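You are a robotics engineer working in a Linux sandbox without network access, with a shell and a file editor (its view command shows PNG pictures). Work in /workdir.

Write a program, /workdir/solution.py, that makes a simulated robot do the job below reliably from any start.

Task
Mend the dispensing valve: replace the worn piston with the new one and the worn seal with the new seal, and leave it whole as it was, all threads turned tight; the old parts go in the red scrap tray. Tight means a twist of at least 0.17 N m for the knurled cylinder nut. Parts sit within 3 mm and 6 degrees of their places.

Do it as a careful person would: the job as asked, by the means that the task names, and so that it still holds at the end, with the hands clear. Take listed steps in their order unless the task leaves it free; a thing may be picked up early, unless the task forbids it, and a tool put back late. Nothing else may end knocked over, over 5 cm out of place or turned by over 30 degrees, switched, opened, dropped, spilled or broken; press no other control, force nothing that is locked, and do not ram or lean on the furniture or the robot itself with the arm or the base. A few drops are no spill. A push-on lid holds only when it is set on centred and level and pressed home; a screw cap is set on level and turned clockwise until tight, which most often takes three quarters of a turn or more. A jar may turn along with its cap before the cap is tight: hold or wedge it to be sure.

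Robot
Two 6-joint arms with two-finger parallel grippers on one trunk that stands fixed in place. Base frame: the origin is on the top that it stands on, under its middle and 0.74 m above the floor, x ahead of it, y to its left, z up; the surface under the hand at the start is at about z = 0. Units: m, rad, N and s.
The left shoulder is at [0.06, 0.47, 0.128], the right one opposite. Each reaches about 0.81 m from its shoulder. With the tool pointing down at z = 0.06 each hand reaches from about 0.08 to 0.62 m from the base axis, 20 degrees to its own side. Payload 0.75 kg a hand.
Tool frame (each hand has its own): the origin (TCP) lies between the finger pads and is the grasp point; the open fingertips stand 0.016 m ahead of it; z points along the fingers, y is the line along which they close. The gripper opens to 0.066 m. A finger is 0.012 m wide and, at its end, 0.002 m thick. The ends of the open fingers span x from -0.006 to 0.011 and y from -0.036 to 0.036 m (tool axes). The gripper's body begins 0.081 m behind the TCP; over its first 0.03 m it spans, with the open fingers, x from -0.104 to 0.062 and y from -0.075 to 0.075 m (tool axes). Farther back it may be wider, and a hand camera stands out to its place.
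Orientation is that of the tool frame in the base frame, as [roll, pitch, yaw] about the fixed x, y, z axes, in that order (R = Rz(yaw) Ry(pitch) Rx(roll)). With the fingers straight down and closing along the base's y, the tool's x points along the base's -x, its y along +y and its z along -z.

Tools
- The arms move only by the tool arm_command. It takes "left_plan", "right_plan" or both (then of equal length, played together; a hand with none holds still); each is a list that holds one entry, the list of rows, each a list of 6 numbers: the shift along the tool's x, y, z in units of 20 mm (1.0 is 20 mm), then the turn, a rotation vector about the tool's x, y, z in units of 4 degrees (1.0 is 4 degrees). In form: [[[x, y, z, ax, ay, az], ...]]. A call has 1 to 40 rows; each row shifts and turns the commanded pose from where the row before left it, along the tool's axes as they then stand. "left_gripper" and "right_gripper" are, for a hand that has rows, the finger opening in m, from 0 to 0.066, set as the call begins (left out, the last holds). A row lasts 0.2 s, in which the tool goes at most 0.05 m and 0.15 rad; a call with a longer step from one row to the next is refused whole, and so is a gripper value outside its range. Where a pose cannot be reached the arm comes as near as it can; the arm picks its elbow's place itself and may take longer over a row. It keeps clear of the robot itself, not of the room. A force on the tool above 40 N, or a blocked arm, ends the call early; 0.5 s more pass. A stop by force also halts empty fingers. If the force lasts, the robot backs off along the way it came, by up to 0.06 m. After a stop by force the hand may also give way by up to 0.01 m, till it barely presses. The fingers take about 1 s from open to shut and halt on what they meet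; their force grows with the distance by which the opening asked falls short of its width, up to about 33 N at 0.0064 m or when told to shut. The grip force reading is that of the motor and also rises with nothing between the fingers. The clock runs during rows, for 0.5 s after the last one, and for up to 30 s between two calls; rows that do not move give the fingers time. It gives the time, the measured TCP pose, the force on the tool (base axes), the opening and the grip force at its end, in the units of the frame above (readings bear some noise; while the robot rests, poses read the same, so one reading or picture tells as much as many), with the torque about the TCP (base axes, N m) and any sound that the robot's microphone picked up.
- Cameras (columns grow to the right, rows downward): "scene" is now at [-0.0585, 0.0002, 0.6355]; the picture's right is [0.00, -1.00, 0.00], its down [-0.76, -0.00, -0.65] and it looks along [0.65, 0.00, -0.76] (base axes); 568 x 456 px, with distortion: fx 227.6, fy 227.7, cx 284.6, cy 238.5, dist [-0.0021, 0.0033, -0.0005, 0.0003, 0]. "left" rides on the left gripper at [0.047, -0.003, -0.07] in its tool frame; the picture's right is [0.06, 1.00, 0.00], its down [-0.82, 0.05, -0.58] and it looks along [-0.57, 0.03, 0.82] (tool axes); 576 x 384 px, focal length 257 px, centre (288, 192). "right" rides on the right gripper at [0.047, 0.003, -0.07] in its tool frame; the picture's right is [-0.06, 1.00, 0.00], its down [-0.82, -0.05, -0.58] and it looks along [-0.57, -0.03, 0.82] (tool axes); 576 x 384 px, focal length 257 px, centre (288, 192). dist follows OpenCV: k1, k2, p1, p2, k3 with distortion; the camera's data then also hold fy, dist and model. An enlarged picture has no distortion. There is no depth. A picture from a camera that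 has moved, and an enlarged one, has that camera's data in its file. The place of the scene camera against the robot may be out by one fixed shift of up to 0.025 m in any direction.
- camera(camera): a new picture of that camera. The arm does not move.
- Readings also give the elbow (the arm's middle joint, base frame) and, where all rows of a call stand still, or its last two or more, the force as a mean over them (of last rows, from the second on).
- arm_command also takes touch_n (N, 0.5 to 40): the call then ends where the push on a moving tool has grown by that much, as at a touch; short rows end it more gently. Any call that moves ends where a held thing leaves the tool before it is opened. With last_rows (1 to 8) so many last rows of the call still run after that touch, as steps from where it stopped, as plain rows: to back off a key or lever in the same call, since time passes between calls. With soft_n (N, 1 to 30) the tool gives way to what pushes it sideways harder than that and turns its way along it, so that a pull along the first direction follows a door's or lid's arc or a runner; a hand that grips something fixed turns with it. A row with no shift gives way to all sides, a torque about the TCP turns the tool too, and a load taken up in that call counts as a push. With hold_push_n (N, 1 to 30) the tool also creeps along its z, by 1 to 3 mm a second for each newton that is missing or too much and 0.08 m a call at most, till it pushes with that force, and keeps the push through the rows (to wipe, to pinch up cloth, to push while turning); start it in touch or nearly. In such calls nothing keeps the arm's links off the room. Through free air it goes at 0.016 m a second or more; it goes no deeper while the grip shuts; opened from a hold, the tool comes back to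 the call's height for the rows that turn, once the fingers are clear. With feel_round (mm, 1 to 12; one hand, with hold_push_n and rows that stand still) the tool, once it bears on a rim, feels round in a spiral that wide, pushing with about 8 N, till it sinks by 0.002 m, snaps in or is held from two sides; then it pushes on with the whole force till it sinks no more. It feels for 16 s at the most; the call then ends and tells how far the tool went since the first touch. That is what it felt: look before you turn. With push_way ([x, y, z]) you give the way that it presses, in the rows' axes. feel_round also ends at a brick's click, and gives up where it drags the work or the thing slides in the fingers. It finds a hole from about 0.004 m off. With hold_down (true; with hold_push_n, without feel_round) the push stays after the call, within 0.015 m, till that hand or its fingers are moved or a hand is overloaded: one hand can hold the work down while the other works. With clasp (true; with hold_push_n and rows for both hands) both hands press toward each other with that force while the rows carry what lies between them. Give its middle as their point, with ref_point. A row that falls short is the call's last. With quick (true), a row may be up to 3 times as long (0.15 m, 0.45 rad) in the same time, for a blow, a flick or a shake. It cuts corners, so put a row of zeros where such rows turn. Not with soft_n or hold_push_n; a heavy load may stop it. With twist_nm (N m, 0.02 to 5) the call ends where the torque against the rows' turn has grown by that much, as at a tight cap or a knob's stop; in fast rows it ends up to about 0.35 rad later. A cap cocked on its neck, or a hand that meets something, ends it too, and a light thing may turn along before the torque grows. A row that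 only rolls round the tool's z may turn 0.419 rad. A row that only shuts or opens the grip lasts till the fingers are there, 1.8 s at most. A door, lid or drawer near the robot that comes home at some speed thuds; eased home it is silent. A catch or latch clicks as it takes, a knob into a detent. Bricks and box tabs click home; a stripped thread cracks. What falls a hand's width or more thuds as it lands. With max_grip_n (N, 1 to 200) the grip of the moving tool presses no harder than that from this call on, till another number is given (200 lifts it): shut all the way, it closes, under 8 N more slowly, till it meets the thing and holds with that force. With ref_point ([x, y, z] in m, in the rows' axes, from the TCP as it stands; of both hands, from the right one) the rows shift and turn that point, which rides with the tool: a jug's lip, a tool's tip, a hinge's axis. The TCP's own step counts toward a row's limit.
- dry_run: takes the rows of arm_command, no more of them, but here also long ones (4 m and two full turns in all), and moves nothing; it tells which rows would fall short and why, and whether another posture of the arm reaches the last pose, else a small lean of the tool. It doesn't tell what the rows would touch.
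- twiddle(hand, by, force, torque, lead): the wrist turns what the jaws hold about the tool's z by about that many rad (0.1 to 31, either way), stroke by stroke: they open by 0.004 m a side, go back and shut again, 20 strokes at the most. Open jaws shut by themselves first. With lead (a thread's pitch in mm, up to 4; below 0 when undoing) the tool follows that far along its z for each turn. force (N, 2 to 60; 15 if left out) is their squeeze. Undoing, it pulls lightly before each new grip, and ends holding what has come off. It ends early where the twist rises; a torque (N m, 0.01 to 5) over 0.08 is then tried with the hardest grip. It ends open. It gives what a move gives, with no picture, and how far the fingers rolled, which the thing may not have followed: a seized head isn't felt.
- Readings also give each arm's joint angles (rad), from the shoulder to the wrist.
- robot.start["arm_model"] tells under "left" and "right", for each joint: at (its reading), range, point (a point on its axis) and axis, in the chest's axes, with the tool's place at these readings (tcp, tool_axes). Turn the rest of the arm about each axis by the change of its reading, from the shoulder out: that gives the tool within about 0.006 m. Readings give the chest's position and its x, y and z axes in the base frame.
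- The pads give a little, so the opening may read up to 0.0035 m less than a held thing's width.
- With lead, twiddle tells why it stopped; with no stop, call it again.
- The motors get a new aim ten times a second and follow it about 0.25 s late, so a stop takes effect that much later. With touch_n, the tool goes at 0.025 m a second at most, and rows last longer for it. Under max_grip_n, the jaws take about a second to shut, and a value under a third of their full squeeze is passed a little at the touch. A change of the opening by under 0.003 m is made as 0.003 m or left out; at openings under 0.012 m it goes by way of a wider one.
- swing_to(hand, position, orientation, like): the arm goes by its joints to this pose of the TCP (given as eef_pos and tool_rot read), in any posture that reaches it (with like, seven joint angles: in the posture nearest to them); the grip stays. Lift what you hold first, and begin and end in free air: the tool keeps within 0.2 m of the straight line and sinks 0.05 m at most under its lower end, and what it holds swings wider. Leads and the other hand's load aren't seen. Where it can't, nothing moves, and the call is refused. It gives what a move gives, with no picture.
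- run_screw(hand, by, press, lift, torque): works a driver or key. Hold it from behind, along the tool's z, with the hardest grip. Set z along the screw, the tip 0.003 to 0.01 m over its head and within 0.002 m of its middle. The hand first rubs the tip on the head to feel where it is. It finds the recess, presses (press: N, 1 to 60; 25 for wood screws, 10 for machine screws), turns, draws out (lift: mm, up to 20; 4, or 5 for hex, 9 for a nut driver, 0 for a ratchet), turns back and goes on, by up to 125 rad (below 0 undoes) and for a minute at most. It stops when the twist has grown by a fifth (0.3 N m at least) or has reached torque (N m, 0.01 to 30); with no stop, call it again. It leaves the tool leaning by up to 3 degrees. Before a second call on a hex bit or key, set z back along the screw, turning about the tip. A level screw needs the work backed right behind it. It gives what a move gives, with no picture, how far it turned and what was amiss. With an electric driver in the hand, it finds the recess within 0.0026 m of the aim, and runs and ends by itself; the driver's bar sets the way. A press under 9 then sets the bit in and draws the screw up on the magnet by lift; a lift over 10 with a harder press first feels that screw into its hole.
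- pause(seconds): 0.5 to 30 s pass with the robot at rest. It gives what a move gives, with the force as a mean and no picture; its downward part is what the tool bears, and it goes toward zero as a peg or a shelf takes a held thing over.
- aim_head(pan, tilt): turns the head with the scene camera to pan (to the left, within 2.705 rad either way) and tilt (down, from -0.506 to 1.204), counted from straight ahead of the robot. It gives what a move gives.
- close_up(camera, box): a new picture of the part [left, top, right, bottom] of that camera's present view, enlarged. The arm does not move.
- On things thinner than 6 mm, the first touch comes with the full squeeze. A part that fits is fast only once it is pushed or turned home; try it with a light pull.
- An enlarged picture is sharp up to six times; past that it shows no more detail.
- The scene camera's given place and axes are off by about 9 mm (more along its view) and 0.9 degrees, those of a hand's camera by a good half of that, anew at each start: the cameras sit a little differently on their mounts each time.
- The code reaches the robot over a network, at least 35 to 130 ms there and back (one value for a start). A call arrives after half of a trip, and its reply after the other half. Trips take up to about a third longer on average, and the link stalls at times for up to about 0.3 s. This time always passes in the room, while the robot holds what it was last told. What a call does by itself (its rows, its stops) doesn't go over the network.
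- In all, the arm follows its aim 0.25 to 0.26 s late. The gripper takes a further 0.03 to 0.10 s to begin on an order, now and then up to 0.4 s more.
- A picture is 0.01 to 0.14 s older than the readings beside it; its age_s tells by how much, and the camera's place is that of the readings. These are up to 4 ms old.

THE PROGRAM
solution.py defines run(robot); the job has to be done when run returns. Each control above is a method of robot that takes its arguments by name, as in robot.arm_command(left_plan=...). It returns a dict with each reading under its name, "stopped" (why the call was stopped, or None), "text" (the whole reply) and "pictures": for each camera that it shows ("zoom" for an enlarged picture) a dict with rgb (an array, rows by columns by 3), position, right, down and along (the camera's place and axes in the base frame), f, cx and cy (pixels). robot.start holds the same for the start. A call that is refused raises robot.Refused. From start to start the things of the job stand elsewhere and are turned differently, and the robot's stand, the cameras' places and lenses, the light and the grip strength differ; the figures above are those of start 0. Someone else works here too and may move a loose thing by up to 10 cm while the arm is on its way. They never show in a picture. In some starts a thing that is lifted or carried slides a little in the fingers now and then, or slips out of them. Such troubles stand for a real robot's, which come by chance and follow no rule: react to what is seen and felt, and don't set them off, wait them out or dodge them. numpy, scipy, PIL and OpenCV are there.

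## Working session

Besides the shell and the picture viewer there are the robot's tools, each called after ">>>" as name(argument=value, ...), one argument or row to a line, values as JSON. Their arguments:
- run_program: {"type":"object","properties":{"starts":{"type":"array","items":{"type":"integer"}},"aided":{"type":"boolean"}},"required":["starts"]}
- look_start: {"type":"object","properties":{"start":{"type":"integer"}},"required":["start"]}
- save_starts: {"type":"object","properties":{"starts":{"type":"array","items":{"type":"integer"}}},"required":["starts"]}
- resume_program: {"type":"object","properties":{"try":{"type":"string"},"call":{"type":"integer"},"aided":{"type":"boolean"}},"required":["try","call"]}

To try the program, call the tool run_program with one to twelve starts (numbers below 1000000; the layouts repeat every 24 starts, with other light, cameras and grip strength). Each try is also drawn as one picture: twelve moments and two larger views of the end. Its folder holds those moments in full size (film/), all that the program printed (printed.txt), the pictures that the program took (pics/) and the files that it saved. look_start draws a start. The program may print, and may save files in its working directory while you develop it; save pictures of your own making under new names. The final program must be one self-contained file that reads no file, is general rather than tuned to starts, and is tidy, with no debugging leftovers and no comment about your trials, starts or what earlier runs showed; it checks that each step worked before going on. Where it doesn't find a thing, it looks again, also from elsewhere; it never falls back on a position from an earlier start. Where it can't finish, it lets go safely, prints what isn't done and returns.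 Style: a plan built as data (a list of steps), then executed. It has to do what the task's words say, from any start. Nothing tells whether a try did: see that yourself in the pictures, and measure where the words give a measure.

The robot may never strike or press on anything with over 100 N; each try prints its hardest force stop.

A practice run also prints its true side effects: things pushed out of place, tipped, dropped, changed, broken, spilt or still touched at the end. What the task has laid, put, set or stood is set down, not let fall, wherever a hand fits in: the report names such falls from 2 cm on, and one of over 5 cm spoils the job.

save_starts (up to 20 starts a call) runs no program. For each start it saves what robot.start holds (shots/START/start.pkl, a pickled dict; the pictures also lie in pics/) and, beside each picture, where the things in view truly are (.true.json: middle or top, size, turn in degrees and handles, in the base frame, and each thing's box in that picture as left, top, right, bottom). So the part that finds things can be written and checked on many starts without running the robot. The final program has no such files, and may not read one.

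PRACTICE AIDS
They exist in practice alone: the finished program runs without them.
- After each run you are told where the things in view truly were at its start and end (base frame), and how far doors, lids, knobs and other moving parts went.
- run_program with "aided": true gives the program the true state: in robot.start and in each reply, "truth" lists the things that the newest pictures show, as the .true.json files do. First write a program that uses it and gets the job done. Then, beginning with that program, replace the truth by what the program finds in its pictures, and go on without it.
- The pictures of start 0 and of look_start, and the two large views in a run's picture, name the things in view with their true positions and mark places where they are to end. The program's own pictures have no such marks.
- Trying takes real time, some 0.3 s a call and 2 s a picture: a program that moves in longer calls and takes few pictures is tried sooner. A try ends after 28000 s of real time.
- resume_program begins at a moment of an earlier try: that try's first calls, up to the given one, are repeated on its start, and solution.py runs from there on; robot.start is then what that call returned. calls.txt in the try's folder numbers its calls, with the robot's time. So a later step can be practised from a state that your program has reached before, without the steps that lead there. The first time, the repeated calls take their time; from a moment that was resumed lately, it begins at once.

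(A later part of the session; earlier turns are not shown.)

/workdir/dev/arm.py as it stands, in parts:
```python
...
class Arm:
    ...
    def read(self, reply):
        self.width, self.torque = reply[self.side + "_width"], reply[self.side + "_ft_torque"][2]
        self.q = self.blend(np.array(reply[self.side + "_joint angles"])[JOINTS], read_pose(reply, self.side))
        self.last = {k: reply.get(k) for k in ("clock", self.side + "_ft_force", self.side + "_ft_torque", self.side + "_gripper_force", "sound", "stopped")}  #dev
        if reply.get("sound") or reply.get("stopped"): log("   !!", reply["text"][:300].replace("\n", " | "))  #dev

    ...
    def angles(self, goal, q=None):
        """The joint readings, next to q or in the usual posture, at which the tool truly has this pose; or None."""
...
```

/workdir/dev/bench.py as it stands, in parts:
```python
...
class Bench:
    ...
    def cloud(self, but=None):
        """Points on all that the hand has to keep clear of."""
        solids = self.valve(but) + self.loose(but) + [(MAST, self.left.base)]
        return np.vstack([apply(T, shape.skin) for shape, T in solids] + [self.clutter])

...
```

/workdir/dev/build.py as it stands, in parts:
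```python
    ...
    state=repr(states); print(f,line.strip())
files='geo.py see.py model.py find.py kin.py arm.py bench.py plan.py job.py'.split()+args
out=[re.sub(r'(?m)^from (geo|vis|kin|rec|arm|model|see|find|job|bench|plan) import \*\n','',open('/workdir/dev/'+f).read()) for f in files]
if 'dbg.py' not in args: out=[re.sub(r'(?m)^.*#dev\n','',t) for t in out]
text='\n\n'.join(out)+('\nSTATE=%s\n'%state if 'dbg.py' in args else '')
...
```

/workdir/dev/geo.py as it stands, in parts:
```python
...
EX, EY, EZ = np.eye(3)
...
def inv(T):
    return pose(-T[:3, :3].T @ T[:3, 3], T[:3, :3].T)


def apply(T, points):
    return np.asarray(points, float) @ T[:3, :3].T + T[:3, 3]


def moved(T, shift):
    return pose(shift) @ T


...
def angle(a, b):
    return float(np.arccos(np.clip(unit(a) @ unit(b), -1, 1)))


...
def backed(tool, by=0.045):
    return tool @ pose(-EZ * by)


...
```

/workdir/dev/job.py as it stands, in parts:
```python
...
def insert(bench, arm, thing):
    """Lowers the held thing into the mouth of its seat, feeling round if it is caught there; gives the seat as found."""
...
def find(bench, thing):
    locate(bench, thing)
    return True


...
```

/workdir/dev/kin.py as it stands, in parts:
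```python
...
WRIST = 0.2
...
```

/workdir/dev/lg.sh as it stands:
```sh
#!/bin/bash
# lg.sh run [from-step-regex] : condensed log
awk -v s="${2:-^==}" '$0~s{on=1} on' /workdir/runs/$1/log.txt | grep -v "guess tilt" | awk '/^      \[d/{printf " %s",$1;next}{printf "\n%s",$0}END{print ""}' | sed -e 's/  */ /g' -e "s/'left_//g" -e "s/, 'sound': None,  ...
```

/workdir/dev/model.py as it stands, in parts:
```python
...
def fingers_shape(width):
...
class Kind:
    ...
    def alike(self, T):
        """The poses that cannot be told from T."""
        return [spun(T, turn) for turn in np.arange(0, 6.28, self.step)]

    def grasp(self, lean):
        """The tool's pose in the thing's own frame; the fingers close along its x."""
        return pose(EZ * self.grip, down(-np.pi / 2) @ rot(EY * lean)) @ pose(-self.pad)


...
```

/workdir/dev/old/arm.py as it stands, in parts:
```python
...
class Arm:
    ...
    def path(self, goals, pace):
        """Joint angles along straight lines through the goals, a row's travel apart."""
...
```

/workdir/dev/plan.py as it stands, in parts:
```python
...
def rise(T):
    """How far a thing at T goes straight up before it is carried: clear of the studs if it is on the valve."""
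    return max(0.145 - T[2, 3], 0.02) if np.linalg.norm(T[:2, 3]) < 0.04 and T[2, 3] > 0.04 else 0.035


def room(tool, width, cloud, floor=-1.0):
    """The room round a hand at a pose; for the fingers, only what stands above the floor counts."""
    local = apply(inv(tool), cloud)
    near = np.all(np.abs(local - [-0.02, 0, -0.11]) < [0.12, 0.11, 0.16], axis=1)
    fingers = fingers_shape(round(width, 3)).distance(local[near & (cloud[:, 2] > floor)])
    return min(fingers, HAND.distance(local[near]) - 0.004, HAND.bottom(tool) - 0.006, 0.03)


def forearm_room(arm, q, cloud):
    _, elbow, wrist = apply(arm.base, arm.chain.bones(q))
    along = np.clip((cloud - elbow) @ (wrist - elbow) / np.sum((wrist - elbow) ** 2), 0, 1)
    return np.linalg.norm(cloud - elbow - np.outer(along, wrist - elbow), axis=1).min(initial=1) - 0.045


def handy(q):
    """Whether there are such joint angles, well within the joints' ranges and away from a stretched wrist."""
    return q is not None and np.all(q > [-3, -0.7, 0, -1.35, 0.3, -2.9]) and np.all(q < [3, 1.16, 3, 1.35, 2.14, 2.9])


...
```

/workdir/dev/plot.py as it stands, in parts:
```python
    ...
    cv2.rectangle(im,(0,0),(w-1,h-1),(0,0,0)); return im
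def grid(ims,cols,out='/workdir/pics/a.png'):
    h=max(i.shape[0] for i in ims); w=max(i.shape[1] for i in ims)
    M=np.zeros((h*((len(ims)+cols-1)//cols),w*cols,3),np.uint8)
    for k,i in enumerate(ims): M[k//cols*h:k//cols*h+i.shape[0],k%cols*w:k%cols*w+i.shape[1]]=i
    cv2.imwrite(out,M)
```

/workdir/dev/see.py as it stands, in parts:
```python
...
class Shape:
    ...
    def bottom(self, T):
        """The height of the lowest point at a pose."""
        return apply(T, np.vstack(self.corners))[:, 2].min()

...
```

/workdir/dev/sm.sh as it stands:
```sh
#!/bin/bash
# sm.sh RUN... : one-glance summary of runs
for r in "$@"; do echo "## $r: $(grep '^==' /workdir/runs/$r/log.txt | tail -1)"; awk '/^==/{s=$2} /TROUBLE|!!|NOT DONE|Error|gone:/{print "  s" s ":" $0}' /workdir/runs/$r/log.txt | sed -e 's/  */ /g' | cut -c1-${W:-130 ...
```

>>> run_program(
  starts=[48,51,53,54,59,68],
)

```text
start 48: the program ran to its end; ended at 762 s after 413 calls; force stops 0; side effects: none; picture: runs/031_start48/film.png
truly, at the start (base frame, m): new seal middle [0.4, 0.055, 0.011], turned -91.0 degrees; new piston middle [0.194, -0.207, 0.024], turned -102.0 degrees; blue air cylinder middle [0.3, 0.05, 0.098], turned -90.0 degrees; knurled cylinder nut middle [0.3, 0.079, 0.131], turned -90.0 degrees; knurled cylinder nut middle [0.3, 0.021, 0.131], turned -90.0 degrees; scrap top [0.3, 0.315, 0.004], turned -90.0 degrees; red scrap tray middle [0.3, 0.315, 0.014], turned -90.0 degrees; black valve coil middle [0.251, -0.385, 0.016], turned -90.0 degrees; blue valve coil middle [0.343, -0.385, 0.016], turned -90.0 degrees; manifold bar middle [0.272, -0.6, 0.035], turned -90.0 degrees; knurled coil nut middle [0.435, -0.466, 0.007], turned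 -90.0 degrees; blue valve coil middle [0.251, -0.323, 0.016], turned -90.0 degrees; black valve coil middle [0.343, -0.323, 0.016], turned -90.0 degrees; knurled coil nut middle [0.435, -0.408, 0.007], turned -90.0 degrees; knurled coil nut middle [0.435, -0.35, 0.007], turned -90.0 degrees; valve leaflet middle [0.616, 0.097, 0.133], turned -90.0 degrees
truly, at the end (base frame, m): blue air cylinder middle [0.3, 0.05, 0.098], turned -90.0 degrees; knurled cylinder nut middle [0.2, 0.149, 0.007], turned 13.0 degrees; knurled cylinder nut middle [0.508, 0.063, 0.011], turned 151.0 degrees; worn piston middle [0.288, 0.301, 0.017], turned 30.0 degrees; worn seal middle [0.339, 0.314, 0.015], turned 1.0 degrees; scrap top [0.3, 0.315, 0.004], turned -90.0 degrees; piston holder middle [0.4, -0.085, 0.019], turned -90.0 degrees; valve leaflet middle [0.616, 0.097, 0.133], turned -90.0 degrees; red scrap tray middle [0.3, 0.315, 0.014], turned -90.0 degrees; black valve coil middle [0.251, -0.385, 0.016], turned -90.0 degrees; blue valve coil middle [0.343, -0.385, 0.016], turned -90.0 degrees; manifold bar middle [0.272, -0.6, 0.035], turned -90.0 degrees; blue valve coil middle [0.251, -0.323, 0.016], turned -90.0 degrees; knurled coil nut middle [0.435, -0.466, 0.007], turned -90.0 degrees; black valve coil middle [0.343, -0.323, 0.016], turned -90.0 degrees; knurled coil nut middle [0.435, -0.408, 0.007], turned -90.0 degrees
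Trouble: the left arm was stopped: stopped in row 9 (left hand): the held thing left the tool; the commanded pose is now the measured one.
Trouble: the right nut cannot be got at.
Trouble: the right nut cannot be got at.
Trouble: the right nut cannot be got at.
Trouble: the right nut cannot be got at.
Trouble: the right nut cannot be got at.
<run_path>.Halt: too many troubles

start 51: the program ran to its end; ended at 1154 s after 737 calls; force stops 0; side effects: none; picture: runs/031_start51/film.png
truly, at the start (base frame, m): new seal middle [0.329, -0.226, 0.011], turned -100.0 degrees; new piston middle [0.372, 0.138, 0.029], turned -130.0 degrees; blue air cylinder middle [0.3, 0.05, 0.098], turned -90.0 degrees; knurled cylinder nut middle [0.3, 0.079, 0.131], turned -90.0 degrees; knurled cylinder nut middle [0.3, 0.021, 0.131], turned -90.0 degrees; scrap top [0.3, 0.315, 0.004], turned -90.0 degrees; piston holder middle [0.4, -0.085, 0.019], turned -90.0 degrees; red scrap tray middle [0.3, 0.315, 0.014], turned -90.0 degrees; valve leaflet middle [0.576, -0.014, 0.133], turned -93.0 degrees; blue valve coil middle [0.252, -0.323, 0.016], turned -90.0 degrees; black valve coil middle [0.344, -0.323, 0.016], turned -90.0 degrees; black valve coil middle [0.252, -0.385, 0.016], turned -90.0 degrees; knurled coil nut middle [0.435, -0.35, 0.007], turned -90.0 degrees; blue valve coil middle [0.344, -0.385, 0.016], turned -90.0 degrees
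truly, at the end (base frame, m): blue air cylinder middle [0.3, 0.05, 0.098], turned -90.0 degrees; knurled cylinder nut middle [0.3, 0.079, 0.131], turned 26.0 degrees; knurled cylinder nut middle [0.3, 0.021, 0.131], turned 4.0 degrees; worn piston middle [0.296, 0.301, 0.017], turned 48.0 degrees; worn seal middle [0.336, 0.313, 0.015], turned 0.0 degrees; scrap top [0.3, 0.315, 0.004], turned -90.0 degrees; black valve coil middle [0.252, -0.385, 0.016], turned -90.0 degrees; blue valve coil middle [0.344, -0.385, 0.016], turned -90.0 degrees; manifold bar middle [0.272, -0.6, 0.035], turned -90.0 degrees; blue valve coil middle [0.252, -0.323, 0.016], turned -90.0 degrees; knurled coil nut middle [0.435, -0.466, 0.007], turned -90.0 degrees; black valve coil middle [0.344, -0.323, 0.016], turned -90.0 degrees; knurled coil nut middle [0.435, -0.408, 0.007], turned -90.0 degrees; red scrap tray middle [0.3, 0.315, 0.014], turned -90.0 degrees; knurled coil nut middle [0.435, -0.35, 0.007], turned -90.0 degrees; valve island leaflet middle [0.609, -0.6, 0.133], turned -90.0 degrees
Trouble: the new piston is not where it was.

start 53: the program ran to its end; ended at 1405 s after 850 calls; force stops 0; side effects: dv nut0 is still touched; picture: runs/031_start53/film.png
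truly, at the start (base frame, m): new seal middle [0.195, 0.091, 0.011], turned 108.0 degrees; new piston middle [0.481, -0.107, 0.029], turned -14.0 degrees; blue air cylinder middle [0.3, 0.05, 0.098], turned -90.0 degrees; knurled cylinder nut middle [0.3, 0.079, 0.131], turned -90.0 degrees; knurled cylinder nut middle [0.3, 0.021, 0.131], turned -90.0 degrees; scrap top [0.3, 0.315, 0.004], turned -90.0 degrees; red scrap tray middle [0.3, 0.315, 0.014], turned -90.0 degrees; black valve coil middle [0.251, -0.385, 0.016], turned -90.0 degrees; valve leaflet middle [0.55, 0.152, 0.133], turned -90.0 degrees; blue valve coil middle [0.343, -0.385, 0.016], turned -90.0 degrees; manifold bar middle [0.272, -0.6, 0.035], turned -90.0 degrees; knurled coil nut middle [0.435, -0.466, 0.007], turned -90.0 degrees; blue valve coil middle [0.251, -0.323, 0.016], turned -90.0 degrees; black valve coil middle [0.343, -0.323, 0.016], turned -90.0 degrees; knurled coil nut middle [0.435, -0.408, 0.007], turned -90.0 degrees; knurled coil nut middle [0.435, -0.35, 0.007], turned -90.0 degrees
truly, at the end (base frame, m): blue air cylinder middle [0.3, 0.05, 0.098], turned -90.0 degrees; knurled cylinder nut middle [0.219, 0.167, 0.042], turned -2.0 degrees; knurled cylinder nut middle [0.3, 0.021, 0.131], turned 14.0 degrees; worn piston middle [0.307, 0.298, 0.017], turned 116.0 degrees; worn seal middle [0.257, 0.311, 0.015], turned 0.0 degrees; scrap top [0.301, 0.314, 0.004], turned -90.0 degrees; red scrap tray middle [0.301, 0.314, 0.014], turned -90.0 degrees; piston holder middle [0.4, -0.085, 0.019], turned -90.0 degrees; valve leaflet middle [0.55, 0.152, 0.133], turned -90.0 degrees; black valve coil middle [0.251, -0.385, 0.016], turned -90.0 degrees; blue valve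 coil middle [0.343, -0.385, 0.016], turned -90.0 degrees; manifold bar middle [0.272, -0.6, 0.035], turned -90.0 degrees; blue valve coil middle [0.251, -0.323, 0.016], turned -90.0 degrees; knurled coil nut middle [0.435, -0.466, 0.007], turned -90.0 degrees; black valve coil middle [0.343, -0.323, 0.016], turned -90.0 degrees; knurled coil nut middle [0.435, -0.408, 0.007], turned -90.0 degrees
Trouble: there is no room to put the new seal.
Trouble: the new piston is not where it was.
Trouble: the right nut does not go in.
Trouble: there is no room to put the left nut.
Trouble: there is no room to put the left nut.
Trouble: there is no room to put the left nut.
<run_path>.Halt: too many troubles

start 54: the program ran to its end; ended at 529 s after 301 calls; force stops 0; side effects: none; picture: runs/031_start54/film.png
truly, at the start (base frame, m): new seal middle [0.412, 0.054, 0.011], turned 123.0 degrees; new piston middle [0.179, -0.05, 0.017], turned 34.0 degrees; blue air cylinder middle [0.3, 0.05, 0.098], turned -90.0 degrees; knurled cylinder nut middle [0.3, 0.079, 0.131], turned -90.0 degrees; knurled cylinder nut middle [0.3, 0.021, 0.131], turned -90.0 degrees; scrap top [0.3, 0.315, 0.004], turned -90.0 degrees; red scrap tray middle [0.3, 0.315, 0.014], turned -90.0 degrees; black valve coil middle [0.251, -0.385, 0.016], turned -90.0 degrees; blue valve coil middle [0.343, -0.385, 0.016], turned -90.0 degrees; manifold bar middle [0.272, -0.6, 0.035], turned -90.0 degrees; knurled coil nut middle [0.435, -0.466, 0.007], turned -90.0 degrees; blue valve coil middle [0.251, -0.323, 0.016], turned -90.0 degrees; black valve coil middle [0.343, -0.323, 0.016], turned -90.0 degrees; knurled coil nut middle [0.435, -0.408, 0.007], turned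 -90.0 degrees; knurled coil nut middle [0.435, -0.35, 0.007], turned -90.0 degrees; valve island leaflet middle [0.609, -0.6, 0.133], turned -90.0 degrees
truly, at the end (base frame, m): new seal middle [0.412, 0.054, 0.011], turned 123.0 degrees; new piston middle [0.179, -0.05, 0.017], turned 34.0 degrees; yellow return spring middle [0.301, 0.19, 0.01], turned -75.0 degrees; blue air cylinder middle [0.1, 0.131, 0.026], turned -90.0 degrees; knurled cylinder nut middle [0.203, 0.15, 0.007], turned 13.0 degrees; knurled cylinder nut middle [0.382, 0.17, 0.007], turned 30.0 degrees; worn piston middle [0.299, 0.302, 0.017], turned 47.0 degrees; worn seal middle [0.34, 0.313, 0.015], turned 0.0 degrees; scrap top [0.3, 0.315, 0.004], turned -90.0 degrees; red scrap tray middle [0.3, 0.315, 0.014], turned -90.0 degrees; black valve coil middle [0.251, -0.385, 0.016], turned -90.0 degrees; blue valve coil middle [0.343, -0.385, 0.016], turned -90.0 degrees; manifold bar middle [0.272, -0.6, 0.035], turned -90.0 degrees; blue valve coil middle [0.251, -0.323, 0.016], turned -90.0 degrees; knurled coil nut middle [0.435, -0.466, 0.007], turned -90.0 degrees; black valve coil middle [0.343, -0.323, 0.016], turned -90.0 degrees
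Trouble: the left arm was stopped: stopped in row 6 (left hand): the held thing left the tool; the commanded pose is now the measured one.
Trouble: the right nut does not come away.
Trouble: the new seal cannot be got at.
Trouble: the new seal cannot be got at.
Trouble: the new seal cannot be got at.
Trouble: the new seal cannot be got at.
<run_path>.Halt: too many troubles

start 59: the program ran to its end; ended at 1162 s after 667 calls; force stops 0; side effects: none; picture: runs/031_start59/film.png
truly, at the start (base frame, m): new seal middle [0.384, -0.017, 0.011], turned 65.0 degrees; new piston middle [0.118, -0.053, 0.025], turned -109.0 degrees; blue air cylinder middle [0.25, 0.05, 0.098], turned -90.0 degrees; knurled cylinder nut middle [0.25, 0.079, 0.131], turned -90.0 degrees; knurled cylinder nut middle [0.25, 0.021, 0.131], turned -90.0 degrees; scrap top [0.25, 0.315, 0.004], turned -90.0 degrees; red scrap tray middle [0.25, 0.315, 0.014], turned -90.0 degrees; valve leaflet middle [0.536, 0.169, 0.133], turned -92.0 degrees; blue valve coil middle [0.293, -0.385, 0.016], turned -90.0 degrees; knurled coil nut middle [0.385, -0.466, 0.007], turned -90.0 degrees; knurled coil nut middle [0.385, -0.408, 0.007], turned -90.0 degrees; black valve coil middle [0.201, -0.385, 0.016], turned -90.0 degrees; manifold bar middle [0.222, -0.6, 0.035], turned -90.0 degrees; black valve coil middle [0.293, -0.323, 0.016], turned -90.0 degrees; knurled coil nut middle [0.385, -0.35, 0.007], turned -90.0 degrees; blue valve coil middle [0.201, -0.323, 0.016], turned -90.0 degrees
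truly, at the end (base frame, m): blue air cylinder middle [0.25, 0.05, 0.098], turned -90.0 degrees; knurled cylinder nut middle [0.25, 0.079, 0.131], turned 68.0 degrees; knurled cylinder nut middle [0.25, 0.021, 0.131], turned 11.0 degrees; worn piston middle [0.258, 0.302, 0.017], turned 97.0 degrees; worn seal middle [0.211, 0.312, 0.015], turned 0.0 degrees; scrap top [0.25, 0.315, 0.004], turned -90.0 degrees; blue valve coil middle [0.293, -0.385, 0.016], turned -90.0 degrees; knurled coil nut middle [0.385, -0.466, 0.007], turned -90.0 degrees; black valve coil middle [0.201, -0.385, 0.016], turned -90.0 degrees; knurled coil nut middle [0.385, -0.408, 0.007], turned -90.0 degrees; manifold bar middle [0.222, -0.6, 0.035], turned -90.0 degrees; black valve coil middle [0.293, -0.323, 0.016], turned -90.0 degrees; knurled coil nut middle [0.385, -0.35, 0.007], turned -90.0 degrees; blue valve coil middle [0.201, -0.323, 0.016], turned -90.0 degrees; red scrap tray middle [0.25, 0.315, 0.014], turned -90.0 degrees; valve island leaflet middle [0.559, -0.6, 0.133], turned -90.0 degrees
Trouble: the new seal is not where it was.

start 68: the program ran to its end; ended at 1131 s after 645 calls; force stops 0; side effects: none; picture: runs/031_start68/film.png
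truly, at the start (base frame, m): new seal middle [0.14, 0.063, 0.011], turned 96.0 degrees; new piston middle [0.264, 0.19, 0.025], turned -148.0 degrees; blue air cylinder middle [0.3, 0.05, 0.098], turned -90.0 degrees; knurled cylinder nut middle [0.3, 0.079, 0.131], turned -90.0 degrees; knurled cylinder nut middle [0.3, 0.021, 0.131], turned -90.0 degrees; scrap top [0.3, 0.315, 0.004], turned -90.0 degrees; red scrap tray middle [0.3, 0.315, 0.014], turned -90.0 degrees; black valve coil middle [0.251, -0.385, 0.016], turned -90.0 degrees; blue valve coil middle [0.343, -0.385, 0.016], turned -90.0 degrees; manifold bar middle [0.272, -0.6, 0.035], turned -90.0 degrees; knurled coil nut middle [0.435, -0.466, 0.007], turned -90.0 degrees; blue valve coil middle [0.251, -0.323, 0.016], turned -90.0 degrees; black valve coil middle [0.343, -0.323, 0.016], turned -90.0 degrees; knurled coil nut middle [0.435, -0.408, 0.007], turned -90.0 degrees; knurled coil nut middle [0.435, -0.35, 0.007], turned -90.0 degrees; valve leaflet middle [0.609, 0.211, 0.133], turned -88.0 degrees
truly, at the end (base frame, m): blue air cylinder middle [0.299, 0.05, 0.098], turned -90.0 degrees; knurled cylinder nut middle [0.3, 0.079, 0.131], turned -124.0 degrees; knurled cylinder nut middle [0.3, 0.021, 0.131], turned 11.0 degrees; worn piston middle [0.292, 0.3, 0.017], turned 37.0 degrees; worn seal middle [0.337, 0.313, 0.015], turned 0.0 degrees; scrap top [0.302, 0.313, 0.004], turned -90.0 degrees; black valve coil middle [0.251, -0.385, 0.016], turned -90.0 degrees; blue valve coil middle [0.343, -0.385, 0.016], turned -90.0 degrees; manifold bar middle [0.272, -0.6, 0.035], turned -90.0 degrees; blue valve coil middle [0.251, -0.323, 0.016], turned -90.0 degrees; knurled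 coil nut middle [0.435, -0.466, 0.007], turned -90.0 degrees; black valve coil middle [0.343, -0.323, 0.016], turned -90.0 degrees; knurled coil nut middle [0.435, -0.408, 0.007], turned -90.0 degrees; red scrap tray middle [0.302, 0.313, 0.014], turned -90.0 degrees; knurled coil nut middle [0.435, -0.35, 0.007], turned -90.0 degrees; valve island leaflet middle [0.609, -0.6, 0.133], turned -90.0 degrees
```

```bash
cd /workdir/dev; ./sm.sh 031_start{48,51,53,54,59,68} | cut -c1-170; W=150 ./lg.sh 031_start48 '^== 14' | head -40
```

```text
## 031_start48: == 14 screw the right nut tight call 394 t 738
 s11: !! out of step [ 1.51 -2.17 5.82 -21.81 -2.85 23.13] [ 2.11 -22.13 -3.57 -3.46 -4.61 3.02]
 s14: !! clock: 758.0 | left_eef_pos: [0.3329, 0.0576, 0.1861] | left_tool_rot: [3.096, 0.142, 1.726] | left_ft_force: [4.2, -8.1,
 s14: TROUBLE the left arm was stopped: stopped in row 9 (left hand): the held thing left the tool; the commanded pose is now the 
 s14: TROUBLE the right nut cannot be got at | call 407
 s14: gone: right nut
 s14: TROUBLE the right nut cannot be got at | call 410
 s14: TROUBLE the right nut cannot be got at | call 411
 s14: TROUBLE the right nut cannot be got at | call 412
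 s14: TROUBLE the right nut cannot be got at | call 413
## 031_start51: == 16 take the hands clear call 736 t 1150
 s8: !! out of step [ -4.87 8.19 2.42 6.87 6.1 -18.8 ] [ 1.62 -22.9 -0.21 1.89 -14.4 7.02]
 s11: TROUBLE the new piston is not where it was | call 315
## 031_start53: == 15 screw the left nut tight call 805 t 1332
 s10: TROUBLE there is no room to put the new seal | call 265
 s11: TROUBLE the new piston is not where it was | call 314
 s14: TROUBLE the right nut does not go in | call 559
 s15: TROUBLE there is no room to put the left nut | call 816
 s15: TROUBLE there is no room to put the left nut | call 833
 s15: TROUBLE there is no room to put the left nut | call 850
## 031_start54: == 10 fit the new seal call 297 t 522
 s5: !! clock: 293.8 | left_eef_pos: [0.2945, 0.017, 0.1693] | left_tool_rot: [3.096, -0.05, -1.36] | left_ft_force: [4.7, -8.8, 4
 s5: TROUBLE the left arm was stopped: stopped in row 6 (left hand): the held thing left the tool; the commanded pose is now the m
 s5: TROUBLE the right nut does not come away | call 188
 s10: TROUBLE the new seal cannot be got at | call 298
 s10: TROUBLE the new seal cannot be got at | call 299
 s10: TROUBLE the new seal cannot be got at | call 300
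 s10: TROUBLE the new seal cannot be got at | call 301
## 031_start59: == 16 take the hands clear call 666 t 1157
 s8: !! out of step [ 6.19 10.58 -3.2 -9.63 0.6 17.42] [ -2.57 -15.78 -8.77 11.4 -2.1 -18.32]
 s10: TROUBLE the new seal is not where it was | call 280
## 031_start68: == 16 take the hands clear call 644 t 1126

== 14 screw the right nut tight call 394 t 738 [d143]
 tray amiss 0 of 16695
 travel t 745 miss [ 1.46 0.99 1.63 -7.47 -0.83 1.65] q [ 0.76 0.37 1.62 0.02 1.12 -0.83]
 sight right nut sure 1.12 [-0.3 0.97 0.34] [d144]
 move t 748 miss [ 1.41 -0.84 -0.38 -1.44 -0.1 0.5 ] w 0.0347 F [4.6, -3.9, 1.6]
 measure right nut share 0.91 n 329 [ 0.25 0.15 0.15 -8.37 0.66 0.03] [d145]
 move t 750 miss [-0.7 0.31 0.08 -1.16 -2.49 2.55] w 0.0347 F [2.6, -3.8, -3.6]
 move t 754 miss [-1.01 0.78 -0.78 3.67 4.63 1.58] w 0.0204 F [-3.6, 2.6, -4.3]
 measure right nut share 0.95 n 237 [ 0.18 -0.47 0.37 -3.62 -1.06 0.02] [d146]
 !! clock: 758.0 | left_eef_pos: [0.3329, 0.0576, 0.1861] | left_tool_rot: [3.096, 0.142, 1.726] | left_ft_force: [4.2, -8.1, 4.6] | left_ft_torque: [
 TROUBLE the left arm was stopped: stopped in row 9 (left hand): the held thing left the tool; the commanded pose is now the measured one | call 405 [
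 seek right nut [169.81 40.81 8. ] sure 0.61 [d148]
 tray amiss 0 of 16695
 TROUBLE the right nut cannot be got at | call 407 [d149]
 gone: right nut
 seek right nut [227.61 128.8 8. ] sure 0.26 [d150]
 seek right nut [212.94 13.3 8. ] sure 0.72 [d151]
 tray amiss 0 of 16695
 TROUBLE the right nut cannot be got at | call 410 [d152]
 tray amiss 0 of 16695
 TROUBLE the right nut cannot be got at | call 411 [d153]
 tray amiss 0 of 16695
 TROUBLE the right nut cannot be got at | call 412 [d154]
 tray amiss 0 of 16695
 TROUBLE the right nut cannot be got at | call 413
HALT
```

```bash
cd /workdir/dev; W=140 ./lg.sh 031_start54 '^== 5' | awk '/^== 6/{exit}1' | tail -42 | head -34; W=140 ./lg.sh 031_start54 '^== 10' | head -5;  W=140 ./lg.sh 031_start53 '^== 10' | head -24
```

```text
 move t 283 miss [ 1.02 -1.18 1.17 -5.17 -4.23 -1.73] w 0.0303 F [3.8, -8.8, 1.7]
 move t 284 miss [ 0.35 0.19 -1.67 -0.24 2.13 3.95] w 0.0303 F [6.7, -11.4, 4.5]
 move t 292 miss [-0.07 1.09 -1.78 6.06 0.8 2.47] w 0.0204 F [-6.3, 11.8, -14.4]
 stroke: height 5.4 pulled 3.2
 !! clock: 293.8 | left_eef_pos: [0.2945, 0.017, 0.1693] | left_tool_rot: [3.096, -0.05, -1.36] | left_ft_force: [4.7, -8.8, 4.6] | left_ft_
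 TROUBLE the left arm was stopped: stopped in row 6 (left hand): the held thing left the tool; the commanded pose is now the measured one | 
 move t 299 miss [-0.14 -0.29 -4.71 10.08 5.71 -1.39] w 0.0340 F [-7.3, 12.0, -5.6] [d061]
 tray amiss 0 of 19593
 travel t 308 miss [ 0.71 -1.12 -4.25 5.9 1.65 2.64] q [ 1.07 0.54 0.92 0.06 1.64 -0.24]
 look share 0.54 n 163 [-0.09 0.79 -0.96 2.69 2.62 -9.04] [d062]
 measure right nut share 0.88 n 338 [ 0.2 1.49 4.58 24.42 -6.68 0.03] [d063]
 move t 310 miss [-1. 0.56 -1.77 4.94 3.48 0.2 ] w 0.0340 F [-0.8, 1.5, -3.8]
 look share 0.71 n 181 [-0.3 -0.79 0.72 7.23 -7.78 7.4 ] [d064]
 move t 312 miss [ 0.08 -1.26 -0.48 -2.86 -1.85 2.42] w 0.0340 F [4.0, -6.8, -0.2]
 move t 318 miss [-0.37 0.9 -1.57 4.33 2.55 0.57] w 0.0204 F [-4.8, 7.4, -12.5]
 stroke: height 5.1 pulled 3.4
 move t 321 miss [ 0.02 0.25 -16.8 28.82 15.5 -3.2 ] w 0.0204 F [-2.7, 3.0, -17.1]
 TROUBLE the right nut does not come away | call 188
 move t 325 miss [ 0.87 -1.41 2.29 -4.43 -3.45 -2.05] w 0.0344 F [2.7, -7.8, 4.9] [d065]
 tray amiss 0 of 19593
 travel t 333 miss [-1.04 1.55 -2.47 6.37 3.31 -1.24] q [1.07 0.55 0.87 0.06 1.69 0.03]
 look share 0.51 n 172 [ 0.25 -1.56 0.29 2.91 0.96 8.27] [d066]
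 measure right nut share 0.87 n 312 [-0.03 -0.51 -5.36 14.37 11.86 0.04] [d067]
 move t 337 miss [ 1.44 0.57 0.27 -1.07 -1.75 -3.59] w 0.0344 F [4.7, -8.9, 1.0]
 look share 0.72 n 214 [ 0. 0.74 -0.31 -0.53 -0.14 -0.37] [d068]
 move t 339 miss [-1.42 0.28 1.47 1.02 0.78 5.49] w 0.0344 F [0.1, 0.9, -2.4]
 move t 340 miss [-0.8 0.07 -0.11 1.32 1.37 5.42] w 0.0344 F [-4.9, 7.8, -4.0]
 move t 346 miss [-0.09 0.81 -2.59 3.05 1.96 2.16] w 0.0204 F [-4.0, 9.1, -11.7]
 stroke: height 6.5 pulled 2.4
 measure right nut share 0.91 n 325 [-0.18 0.21 -0.03 -4. 6.66 -0. ] [d069]
 move t 354 miss [ 0.64 -0.44 1.99 -2.82 -0.71 -1.47] w 0.0303 F [2.5, -3.5, 2.3]
 move t 356 miss [-1.14 -0.9 -0.47 -1.98 -0.11 -3.45] w 0.0303 F [-0.9, 1.1, -3.7]
 move t 363 miss [-0.28 0.41 -0.29 1. 1.92 2.14] w 0.0204 F [-3.7, 7.0, -5.9]
 stroke: height 7.4 pulled 4.7

== 10 fit the new seal call 297 t 522 [d108]
 tray amiss 0 of 16047
 TROUBLE the new seal cannot be got at | call 298 [d109]
 tray amiss 0 of 16047

== 10 fit the new seal call 255 t 473 [d082]
 tray amiss 0 of 11610
 travel t 480 miss [ 0.47 -0.48 -3.25 8.68 0.91 0.3 ] q [ 1.27 0.28 1.75 -0.09 1.1 -0.33]
 sight new seal sure 1.16 [ 0.16 0.86 -1.85] [d083]
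 move t 483 miss [ 0.58 -1.28 0.13 -3.37 0.59 2.51] w 0.0345 F [-0.1, 1.0, 0.1]
 measure new seal share 0.95 n 281 [ 0.84 0.01 0.14 0.56 -0.5 0. ] [d084]
 move t 485 miss [ 0.03 -0.17 -0.45 -0.17 -1.08 -6.62] w 0.0345 F [1.9, -8.9, -0.4]
 move t 489 miss [-0.16 1.18 -2.25 7.46 0.63 -3.08] w 0.0208 F [1.3, -1.3, -3.7]
 measure new seal share 0.99 n 176 [ 0.36 -0.37 0.49 1.9 -0.17 -0. ] [d085]
 TROUBLE there is no room to put the new seal | call 265
 measure new seal share 0.97 n 171 [ 0.06 -0.17 -0.14 -0.1 -0.33 -0. ] [d086]
 travel t 496 miss [-0.48 0.66 -0.43 -1.81 1.65 0.48] q [ 1.02 0.16 1.96 -0.08 1.01 1.24]
 measure new seal share 0.92 n 171 [ 1.02 0.5 -0.69 1.94 -1.98 0. ] [d087]
 move t 499 miss [ 0.89 0.05 2.29 -2.41 -3.93 2.05] w 0.0208 F [-1.7, 3.2, -0.4]
 move t 504 miss [-0.43 0.87 0.2 1.26 -1.7 -5.57] w 0.0349 F [1.3, 0.3, -2.7]
 sight new seal sure 1.18 [ 0.42 0.46 -0.81] [d088] [d089]
 tray amiss 0 of 11088
 travel t 509 miss [ 0.61 0.78 0.7 1.33 -1.91 -3.08] q [ 1.02 0.15 1.94 -0.09 1.05 1.24]
 sight new seal sure 1.15 [-0.31 0.13 0.04] [d090]
 move t 512 miss [-0.41 -1.93 -0.32 -3.27 0.91 5.43] w 0.0349 F [0.7, -2.0, 1.0]
 measure new seal share 0.95 n 279 [ 0.89 -0.26 -0.11 0.03 1.43 0.01] [d091]
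 move t 514 miss [-0.25 0.01 0.33 -0.58 -1.31 -1.46] w 0.0349 F [2.0, -5.8, -0.4]
 move t 518 miss [ 0.42 0.79 -0.94 3.5 -0.01 -6.88] w 0.0208 F [1.8, -1.9, -1.5]
```

```bash
cd /workdir/dev; W=140 ./lg.sh 031_start53 '^== 14' | grep -v "move t" | head -44;  W=140 ./lg.sh 031_start53 '^== 15' | grep -v "move t"| head -24
```

```text
== 14 screw the right nut tight call 497 t 961 [d156]
 tray amiss 0 of 16434
 travel t 967 miss [-0.87 -2.04 -4.91 8.83 7.16 1.36] q [ 1.1 0.05 2.11 -0.09 0.97 -0.51]
 sight right nut sure 1.10 [1.68 0.65 0.86] [d157]
 measure right nut share 0.85 n 332 [ 0.32 -0.13 0.32 -1.21 -0.46 -0. ] [d158]
 measure right nut share 0.95 n 244 [ 0.53 -0.24 -0.87 0.14 2.67 0.01] [d159]
 travel t 982 miss [-0.09 1.51 -1.05 6.39 4.01 -4.63] q [ 1.12 0.57 0.97 -0.09 1.58 -0.23]
 look share 0.86 n 83 [-0.23 0.41 -0.47 1.54 2.04 0.91] [d160]
 measure right nut share 0.94 n 246 [ -0.05 0.11 0.46 -12.28 6.01 -0.03] [d161]
 trimmed in 1 [-0.32 -0.11]
 sunk to [-0.2 1.02 8.69] entry 9.000000000000002 tilt [ 9.31 -8.18]
 look share 0.82 n 88 [ 0.07 -0.06 0.09 0.64 1.25 1.83] [d162]
 measure right nut share 0.97 n 245 [ -0.1 -0.09 -0.14 -15.58 6.09 0.08] [d163]
 trimmed in 0 [-0.1 -0.38]
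 sunk to [ 0.24 -0.35 8.51] entry 9.000000000000002 tilt [ 2.94 -7.19]
 look share 0.82 n 88 [ 0.14 -0.09 -0.16 1.76 0.9 0.95] [d164]
 measure right nut share 0.95 n 252 [ -0.2 0.98 -0. -13.58 7.85 0.02] [d165]
 trimmed in 4 [0.01 0.02]
 sunk to [ 2.16 -1.46 11.34] entry 9.000000000000002 tilt [-0.51 2.04]
 look share 0.92 n 86 [-0.11 -0.02 0.35 3.25 -0.71 4.55] [d166]
 measure right nut share 0.96 n 250 [ 0.03 -0.04 -0.02 -0.43 6.68 0.04] [d167]
 trimmed in 1 [-0.29 0.04]
 sunk to [ 0.02 -0.02 8.73] entry 9.000000000000002 tilt [ 2.77 -4.56]
 look share 0.76 n 89 [ 0.07 -0.21 0.04 0.61 0.74 -0.86] [d168]
 measure right nut share 0.95 n 254 [ -0.12 0.62 -0.02 -11.8 9.17 -0.06] [d169]
 trimmed in 6 [-0.16 -0.35]
 sunk to [-0.1 1.43 8.81] entry 9.000000000000002 tilt [ 0.89 -12.48]
 look share 0.93 n 89 [ 0. -0.1 0.28 1.71 -0.8 3.44] [d170]
 measure right nut share 0.93 n 245 [ 0.21 -0.76 -0.27 -20.21 -0.85 0.03] [d171]
 trimmed in 8 [-0.05 0.59]
 sunk to [-0.2 -1.13 10.94] entry 9.000000000000002 tilt [-0.61 -8.76]
 TROUBLE the right nut does not go in | call 559
 travel t 1055 miss [-0.8 -0.02 -0.41 -3.53 3.46 -1.7 ] q [ 1.12 0.59 0.83 -0.08 1.71 0.02]
 look share 0.65 n 258 [ 0.41 -1.33 0.58 4.48 0.78 2.76] [d172]
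 measure right nut share 0.88 n 316 [ 0.33 -0.78 -3.23 11.69 17.6 0.03] [d173]
 look share 0.73 n 295 [-0.93 0.65 -0.81 0.33 -1.41 -3.57] [d174]
 wound to q6 -2.57 h 7.3 w 0.0208 g 26 off 1.5 13 [0.03 0.03 0.06 0.05 0.06 0.08 0.04 0.04 0.01 0.07 0.04 0.07] max 0.08
 measure right nut share 0.90 n 329 [-0.66 1.34 -0.51 1.3 1.15 0. ] [d175]
 wound to q6 -2.55 h 6.2 w 0.0204 g 26 off 0.3 27 [0.03 0.02 0.04 0.04 0.05 0.03 0.05 0.01 0.05 0.05 0.04 0.02] max 0.06
 measure right nut share 0.89 n 333 [-0.6 1.32 -0.16 -0.17 4.53 0. ] [d176]
 wound to q6 -2.55 h 5.2 w 0.0207 g 26 off 0.7 27 [ 0. 0.03 0.05 0.01 0.01 0.01 -0. 0.05 0.06 0.02 0.01 0. ] max 0.07
 measure right nut share 0.90 n 329 [-0.58 1.33 -0.06 1.12 3.69 0. ] [d177]
 wound to q6 -2.55 h 4.4 w 0.0208 g 26 off 0.2 27 [-0.01 0.01 0.04 0.04 0.03 0.02 0.03 0.04 0.01 0.07 0.03 0.04] max 0.08

== 15 screw the left nut tight call 805 t 1332 [d184]
 tray amiss 0 of 16434
 travel t 1341 miss [ 1.87 -0.77 0.33 0.15 1.36 0.37] q [ 0.9 0.19 1.91 -0.07 1.04 0.85]
 sight left nut sure 1.17 [1.07 1.18 0.18] [d185]
 measure left nut share 0.89 n 334 [ 0.26 -0.09 0.26 -5.95 -4.16 0.01] [d186]
 measure left nut share 0.91 n 246 [ 0.84 0.35 0.83 -2.19 -16.03 -0.2 ] [d187]
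 TROUBLE there is no room to put the left nut | call 816
 measure left nut share 0.93 n 241 [ 0.11 -0.07 0.03 -1.79 -1.53 -0.03] [d188]
 travel t 1359 miss [-1.13 0.77 0.27 -0.74 0.69 -4.61] q [ 1.13 0.13 2.04 -0.09 0.97 -0.48]
 measure left nut share 0.95 n 240 [ 0.48 -0.45 -1.61 7.05 10.73 -0.02] [d189]
 sight left nut sure 1.12 [-0.17 -0.44 -0.12] [d190] [d191]
 tray amiss 0 of 4509
 travel t 1371 miss [-0.71 0.51 -0.13 3.01 4.07 4.66] q [ 1.13 0.11 2.03 -0.08 1. -0.49]
 sight left nut sure 1.11 [0.06 0.08 0.24] [d192]
 measure left nut share 0.87 n 333 [ 0.63 -0.09 0.18 -2.16 -0.02 -0. ] [d193]
 measure left nut share 0.94 n 244 [ 0.56 0.6 -0.36 3.1 6.57 -0.01] [d194]
 TROUBLE there is no room to put the left nut | call 833
 measure left nut share 0.93 n 241 [ 0.06 -0.17 0.06 -1.11 4.9 -0.01] [d195]
 travel t 1383 miss [ 0.11 0.17 0.61 -2.38 -1.38 -0.58] q [ 1.13 0.12 2.05 -0.09 0.95 -0.48]
 measure left nut share 0.94 n 239 [ 0.58 -0.53 -1.15 4.11 -2.11 0.01] [d196]
 sight left nut sure 1.09 [ 0.12 -0.64 -0.12] [d197] [d198]
 tray amiss 0 of 4527
 travel t 1395 miss [-0.14 0.64 -1.09 1.24 -1.62 2.97] q [ 1.13 0.11 2.03 -0.08 1. -0.49]
```

```bash
cd /workdir/dev; grep -h "sunk to" ../runs/03*/log.txt ../runs/026*/log.txt | sed 's/  */ /g; s/\[ /[/g' | awk '{print $7,$3,$4,$5}' | sort -n | awk '{k=int($1+.5); a[k]=a[k] " " $2 "," $3 "," $4} END{for(k in a) print k": "a[k]}'; grep -h "stroke: h" ../runs/03*/log.txt ../runs/026*/log.txt | awk '{printf "%s:%s ",$3,$5}'; echo
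cat > ck.py <<'E'
"""load a checkpoint offline: from ck import *; b=load('../runs/X/ck_...pkl')"""
import re,sys,types,pickle,io,glob
src=[re.sub(r'(?m)^from (geo|vis|kin|rec|arm|model|see|find|job|bench|plan) import \*\n','',open('/workdir/dev/'+f).read()) for f in 'geo.py see.py model.py find.py kin.py arm.py bench.py plan.py job.py'.split()]
exec(compile('\n'.join(src),'all','exec'),globals())
log=lambda *a:0; keep=lambda *a,**k:0
np.set_printoptions(precision=2,suppress=True,linewidth=200)
class Rb: pass
def load(run,step):
    start,first,blob=pickle.load(open(glob.glob('/workdir/runs/%s/ck_s%02d_*.pkl'%(run,step))[0],'rb')); r=Rb(); r.start=start
    class U(pickle.Unpickler):
        def persistent_load(self,k): return r if k=='robot' else globals()[k[2:]]
    return U(io.BytesIO(blob)).load()[1]
def why(arm,tools,width,cloud,floor):
    sh=apply(arm.base,arm.chain.points[1]); q=arm.angles(tools[0])
    return 'slant %.2f stretch %.3f room %s q %s fore %s'%(angle(tools[0][:3,2],-EZ),max(np.linalg.norm(apply(t,-EZ*WRIST)-sh) for t in tools),[round(1000*room(t,width,cloud,floor),1) for t in tools],q,None if q is None else (round(forearm_room(arm,q,cloud),3),[bool(handy(arm.angles(t,q))) for t in tools]))
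def top(b,name='/workdir/pics/a.png',but=None):
    c=apply(inv(b.left.base),b.cloud(but)); c=c[np.argsort(c[:,2])]; im=np.full((800,1000,3),255,np.uint8)
    for p in apply(inv(b.left.base),b.bare): cv2.circle(im,(int(500-p[1]*1000),int(700-p[0]*1000)),1,(0,200,0),-1)
    for p in c: cv2.circle(im,(int(500-p[1]*1000),int(700-p[0]*1000)),2,(int(255*max(0,1-p[2]/.25)),0,int(255*min(1,max(p[2],0)/.25))),-1)
    cv2.imwrite(name,im)
E
cat > /tmp/q.py <<'E'
import sys; sys.path.insert(0,'/workdir/dev')
from ck import *
b=load('031_start53',15); th=b.things['left nut']; c=b.cloud(th); arm=b.left
for T in th.kind.alike(th.seat)[::2]:
    tool=T@th.kind.grasp(0); tips=fingers_shape(round(th.kind.opening,3)).bottom(tool)
    print(why(arm,[tool,backed(tool),moved(tool,EZ*rise(T))],th.kind.opening,c,tips-.0005))
b=load('031_start54',10); top(b)
E
python3 /tmp/q.py
```

```text
0:  [-0.03,-0.22,6.9 [-0.23,0.27,6.1 [-0.33,0.35,31. [-0.37,-0.47,28.3 [0.08,0.28,52.9 [0.14,0.84,30.4 [0.72,-0.2,7.5
9:  [-0.07,0.01,7.34] [-0.1,1.43,8.81] [-0.2,-1.13,10.94] [-0.2,1.02,8.69] [0.02,-0.02,8.73] [0.17,-0.17,6.87] [0.24,-0.35,8.51] [0.24,0.61,6.65] [0.27,0.07,6.44] [0.75,0.57,6.31] [0.93,-0.65,5.87] [1.17,1.01,6.82] [1.18,-0.45,7.05] [2.16,-1.46,11.34]
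10:  [-0.02,-0.24,8.12] [-0.21,-0.07,6.93] [-0.23,0.07,6.74] [-0.26,0.12,5.82] [-0.32,0.77,7.21] [-0.4,0.71,3.13] [0.09,-0.76,7.61] [0.33,-0.32,4.65] [0.34,-0.4,8.53] [0.36,-0.07,7.03] [0.47,-0.77,8.38] [0.57,-0.73,7.74] [0.81,-0.79,7.65] [0.86,-0.37,8.56] [1.5,0.25,8.31]
34:  [-0.39,1.17,28.97] [-0.55,-0.11,29.06] [0.44,-0.06,30.42] [0.46,0.82,27.59] [0.67,0.95,28.66]
61:  [-0.11,-0.18,60.01] [-0.16,-0.83,60.56] [-0.29,-0.51,55.52] [-0.46,1.43,58.57] [-0.47,0.83,59.81] [-2.,0.42,61.03] [0.36,-0.47,58.59] [0.47,-0.33,61.12] [0.51,0.36,54.78] [0.7,-0.17,59.13] [2.57,-0.73,62.47]
5.2:2.4 6.1:2.2 6.9:4.7 5.1:0.2 6.0:1.1 7.0:5.0 4.9:2.4 5.8:1.9 6.7:1.8 7.5:3.6 5.3:0.1 6.1:0.1 7.1:7.5 5.5:1.7 6.1:0.6 7.0:1.4 7.6:4.2 5.0:0.0 5.9:0.0 6.8:0.1 7.7:2.5 8.2:3.4 4.9:0.7 6.1:1.8 6.6:0.8 7.7:3.0 4.5:0.9 5.4:3.2 5.1:3.4 6.5:2.4 7.4:4.7 4.6:1.9 5.3:0.4 6.3:0.2 7.2:2.6 7.7:2.1 8.0:3.4 4.6:0.9 5.5:1.4 6.4:0.5 7.4:3.0 4.9:0.5 5.8:0.9 6.7:2.8 5.3:0.1 6.1:0.2 7.0:6.3 5.1:1.5 7.2:1.5 7.0:1.7 7.3:2.7 7.7:1.9 8.7:5.4 6.0:0.1 6.2:0.2 8.3:0.1 8.4:0.1 10.3:4.3 4.5:0.5 5.1:0.5 5.9:0.2 6.7:0.4 9.6:3.6 5.1:1.6 6.1:0.6 7.0:4.8 5.9:0.5 5.9:1.2 6.2:2.2 8.5:0.4 8.4:1.9 8.8:4.9 5.4:0.1 6.4:0.0 9.2:1.2 11.1:6.1 5.6:1.8 6.7:1.4 7.4:3.8 4.6:1.4 5.6:1.4 5.5:0.1 6.8:5.3 
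slant 0.00 stretch 0.527 room [np.float64(14.1), 30.0, np.float64(16.4)] q [ 1.06  0.38  1.36 -0.08  1.4  -0.56] fore (np.float64(0.122), [True, True, True])
slant 0.00 stretch 0.527 room [np.float64(14.9), 30.0, np.float64(16.4)] q [ 1.06  0.38  1.36 -0.08  1.4  -0.04] fore (np.float64(0.122), [True, True, True])
slant 0.00 stretch 0.527 room [np.float64(14.3), 30.0, np.float64(16.4)] q [ 1.06  0.38  1.36 -0.08  1.4   0.49] fore (np.float64(0.122), [True, True, True])
slant 0.00 stretch 0.527 room [np.float64(14.0), 30.0, np.float64(16.4)] q [ 1.06  0.38  1.36 -0.08  1.4   1.01] fore (np.float64(0.122), [True, True, True])
slant 0.00 stretch 0.527 room [np.float64(13.6), 30.0, np.float64(16.4)] q [ 1.06  0.38  1.36 -0.08  1.4   1.53] fore (np.float64(0.122), [True, True, True])
slant 0.00 stretch 0.527 room [np.float64(14.0), 30.0, np.float64(16.4)] q [ 1.06  0.38  1.36 -0.08  1.4   2.06] fore (np.float64(0.122), [True, True, True])
slant 0.00 stretch 0.527 room [np.float64(14.1), 30.0, np.float64(16.4)] q [ 1.06  0.38  1.36 -0.08  1.4   2.58] fore (np.float64(0.122), [True, True, True])
slant 0.00 stretch 0.527 room [np.float64(14.9), 30.0, np.float64(16.4)] q None fore None
slant 0.00 stretch 0.527 room [np.float64(13.9), 30.0, np.float64(16.4)] q [ 1.06  0.38  1.36 -0.08  1.4  -2.65] fore (np.float64(0.122), [True, True, True])
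slant 0.00 stretch 0.527 room [np.float64(14.0), 30.0, np.float64(16.4)] q [ 1.06  0.38  1.36 -0.08  1.4  -2.13] fore (np.float64(0.122), [True, True, True])
slant 0.00 stretch 0.527 room [np.float64(14.2), 30.0, np.float64(16.4)] q [ 1.06  0.38  1.36 -0.08  1.4  -1.61] fore (np.float64(0.122), [True, True, True])
slant 0.00 stretch 0.527 room [np.float64(14.0), 30.0, np.float64(16.4)] q [ 1.06  0.38  1.36 -0.08  1.4  -1.08] fore (np.float64(0.122), [True, True, True])
```

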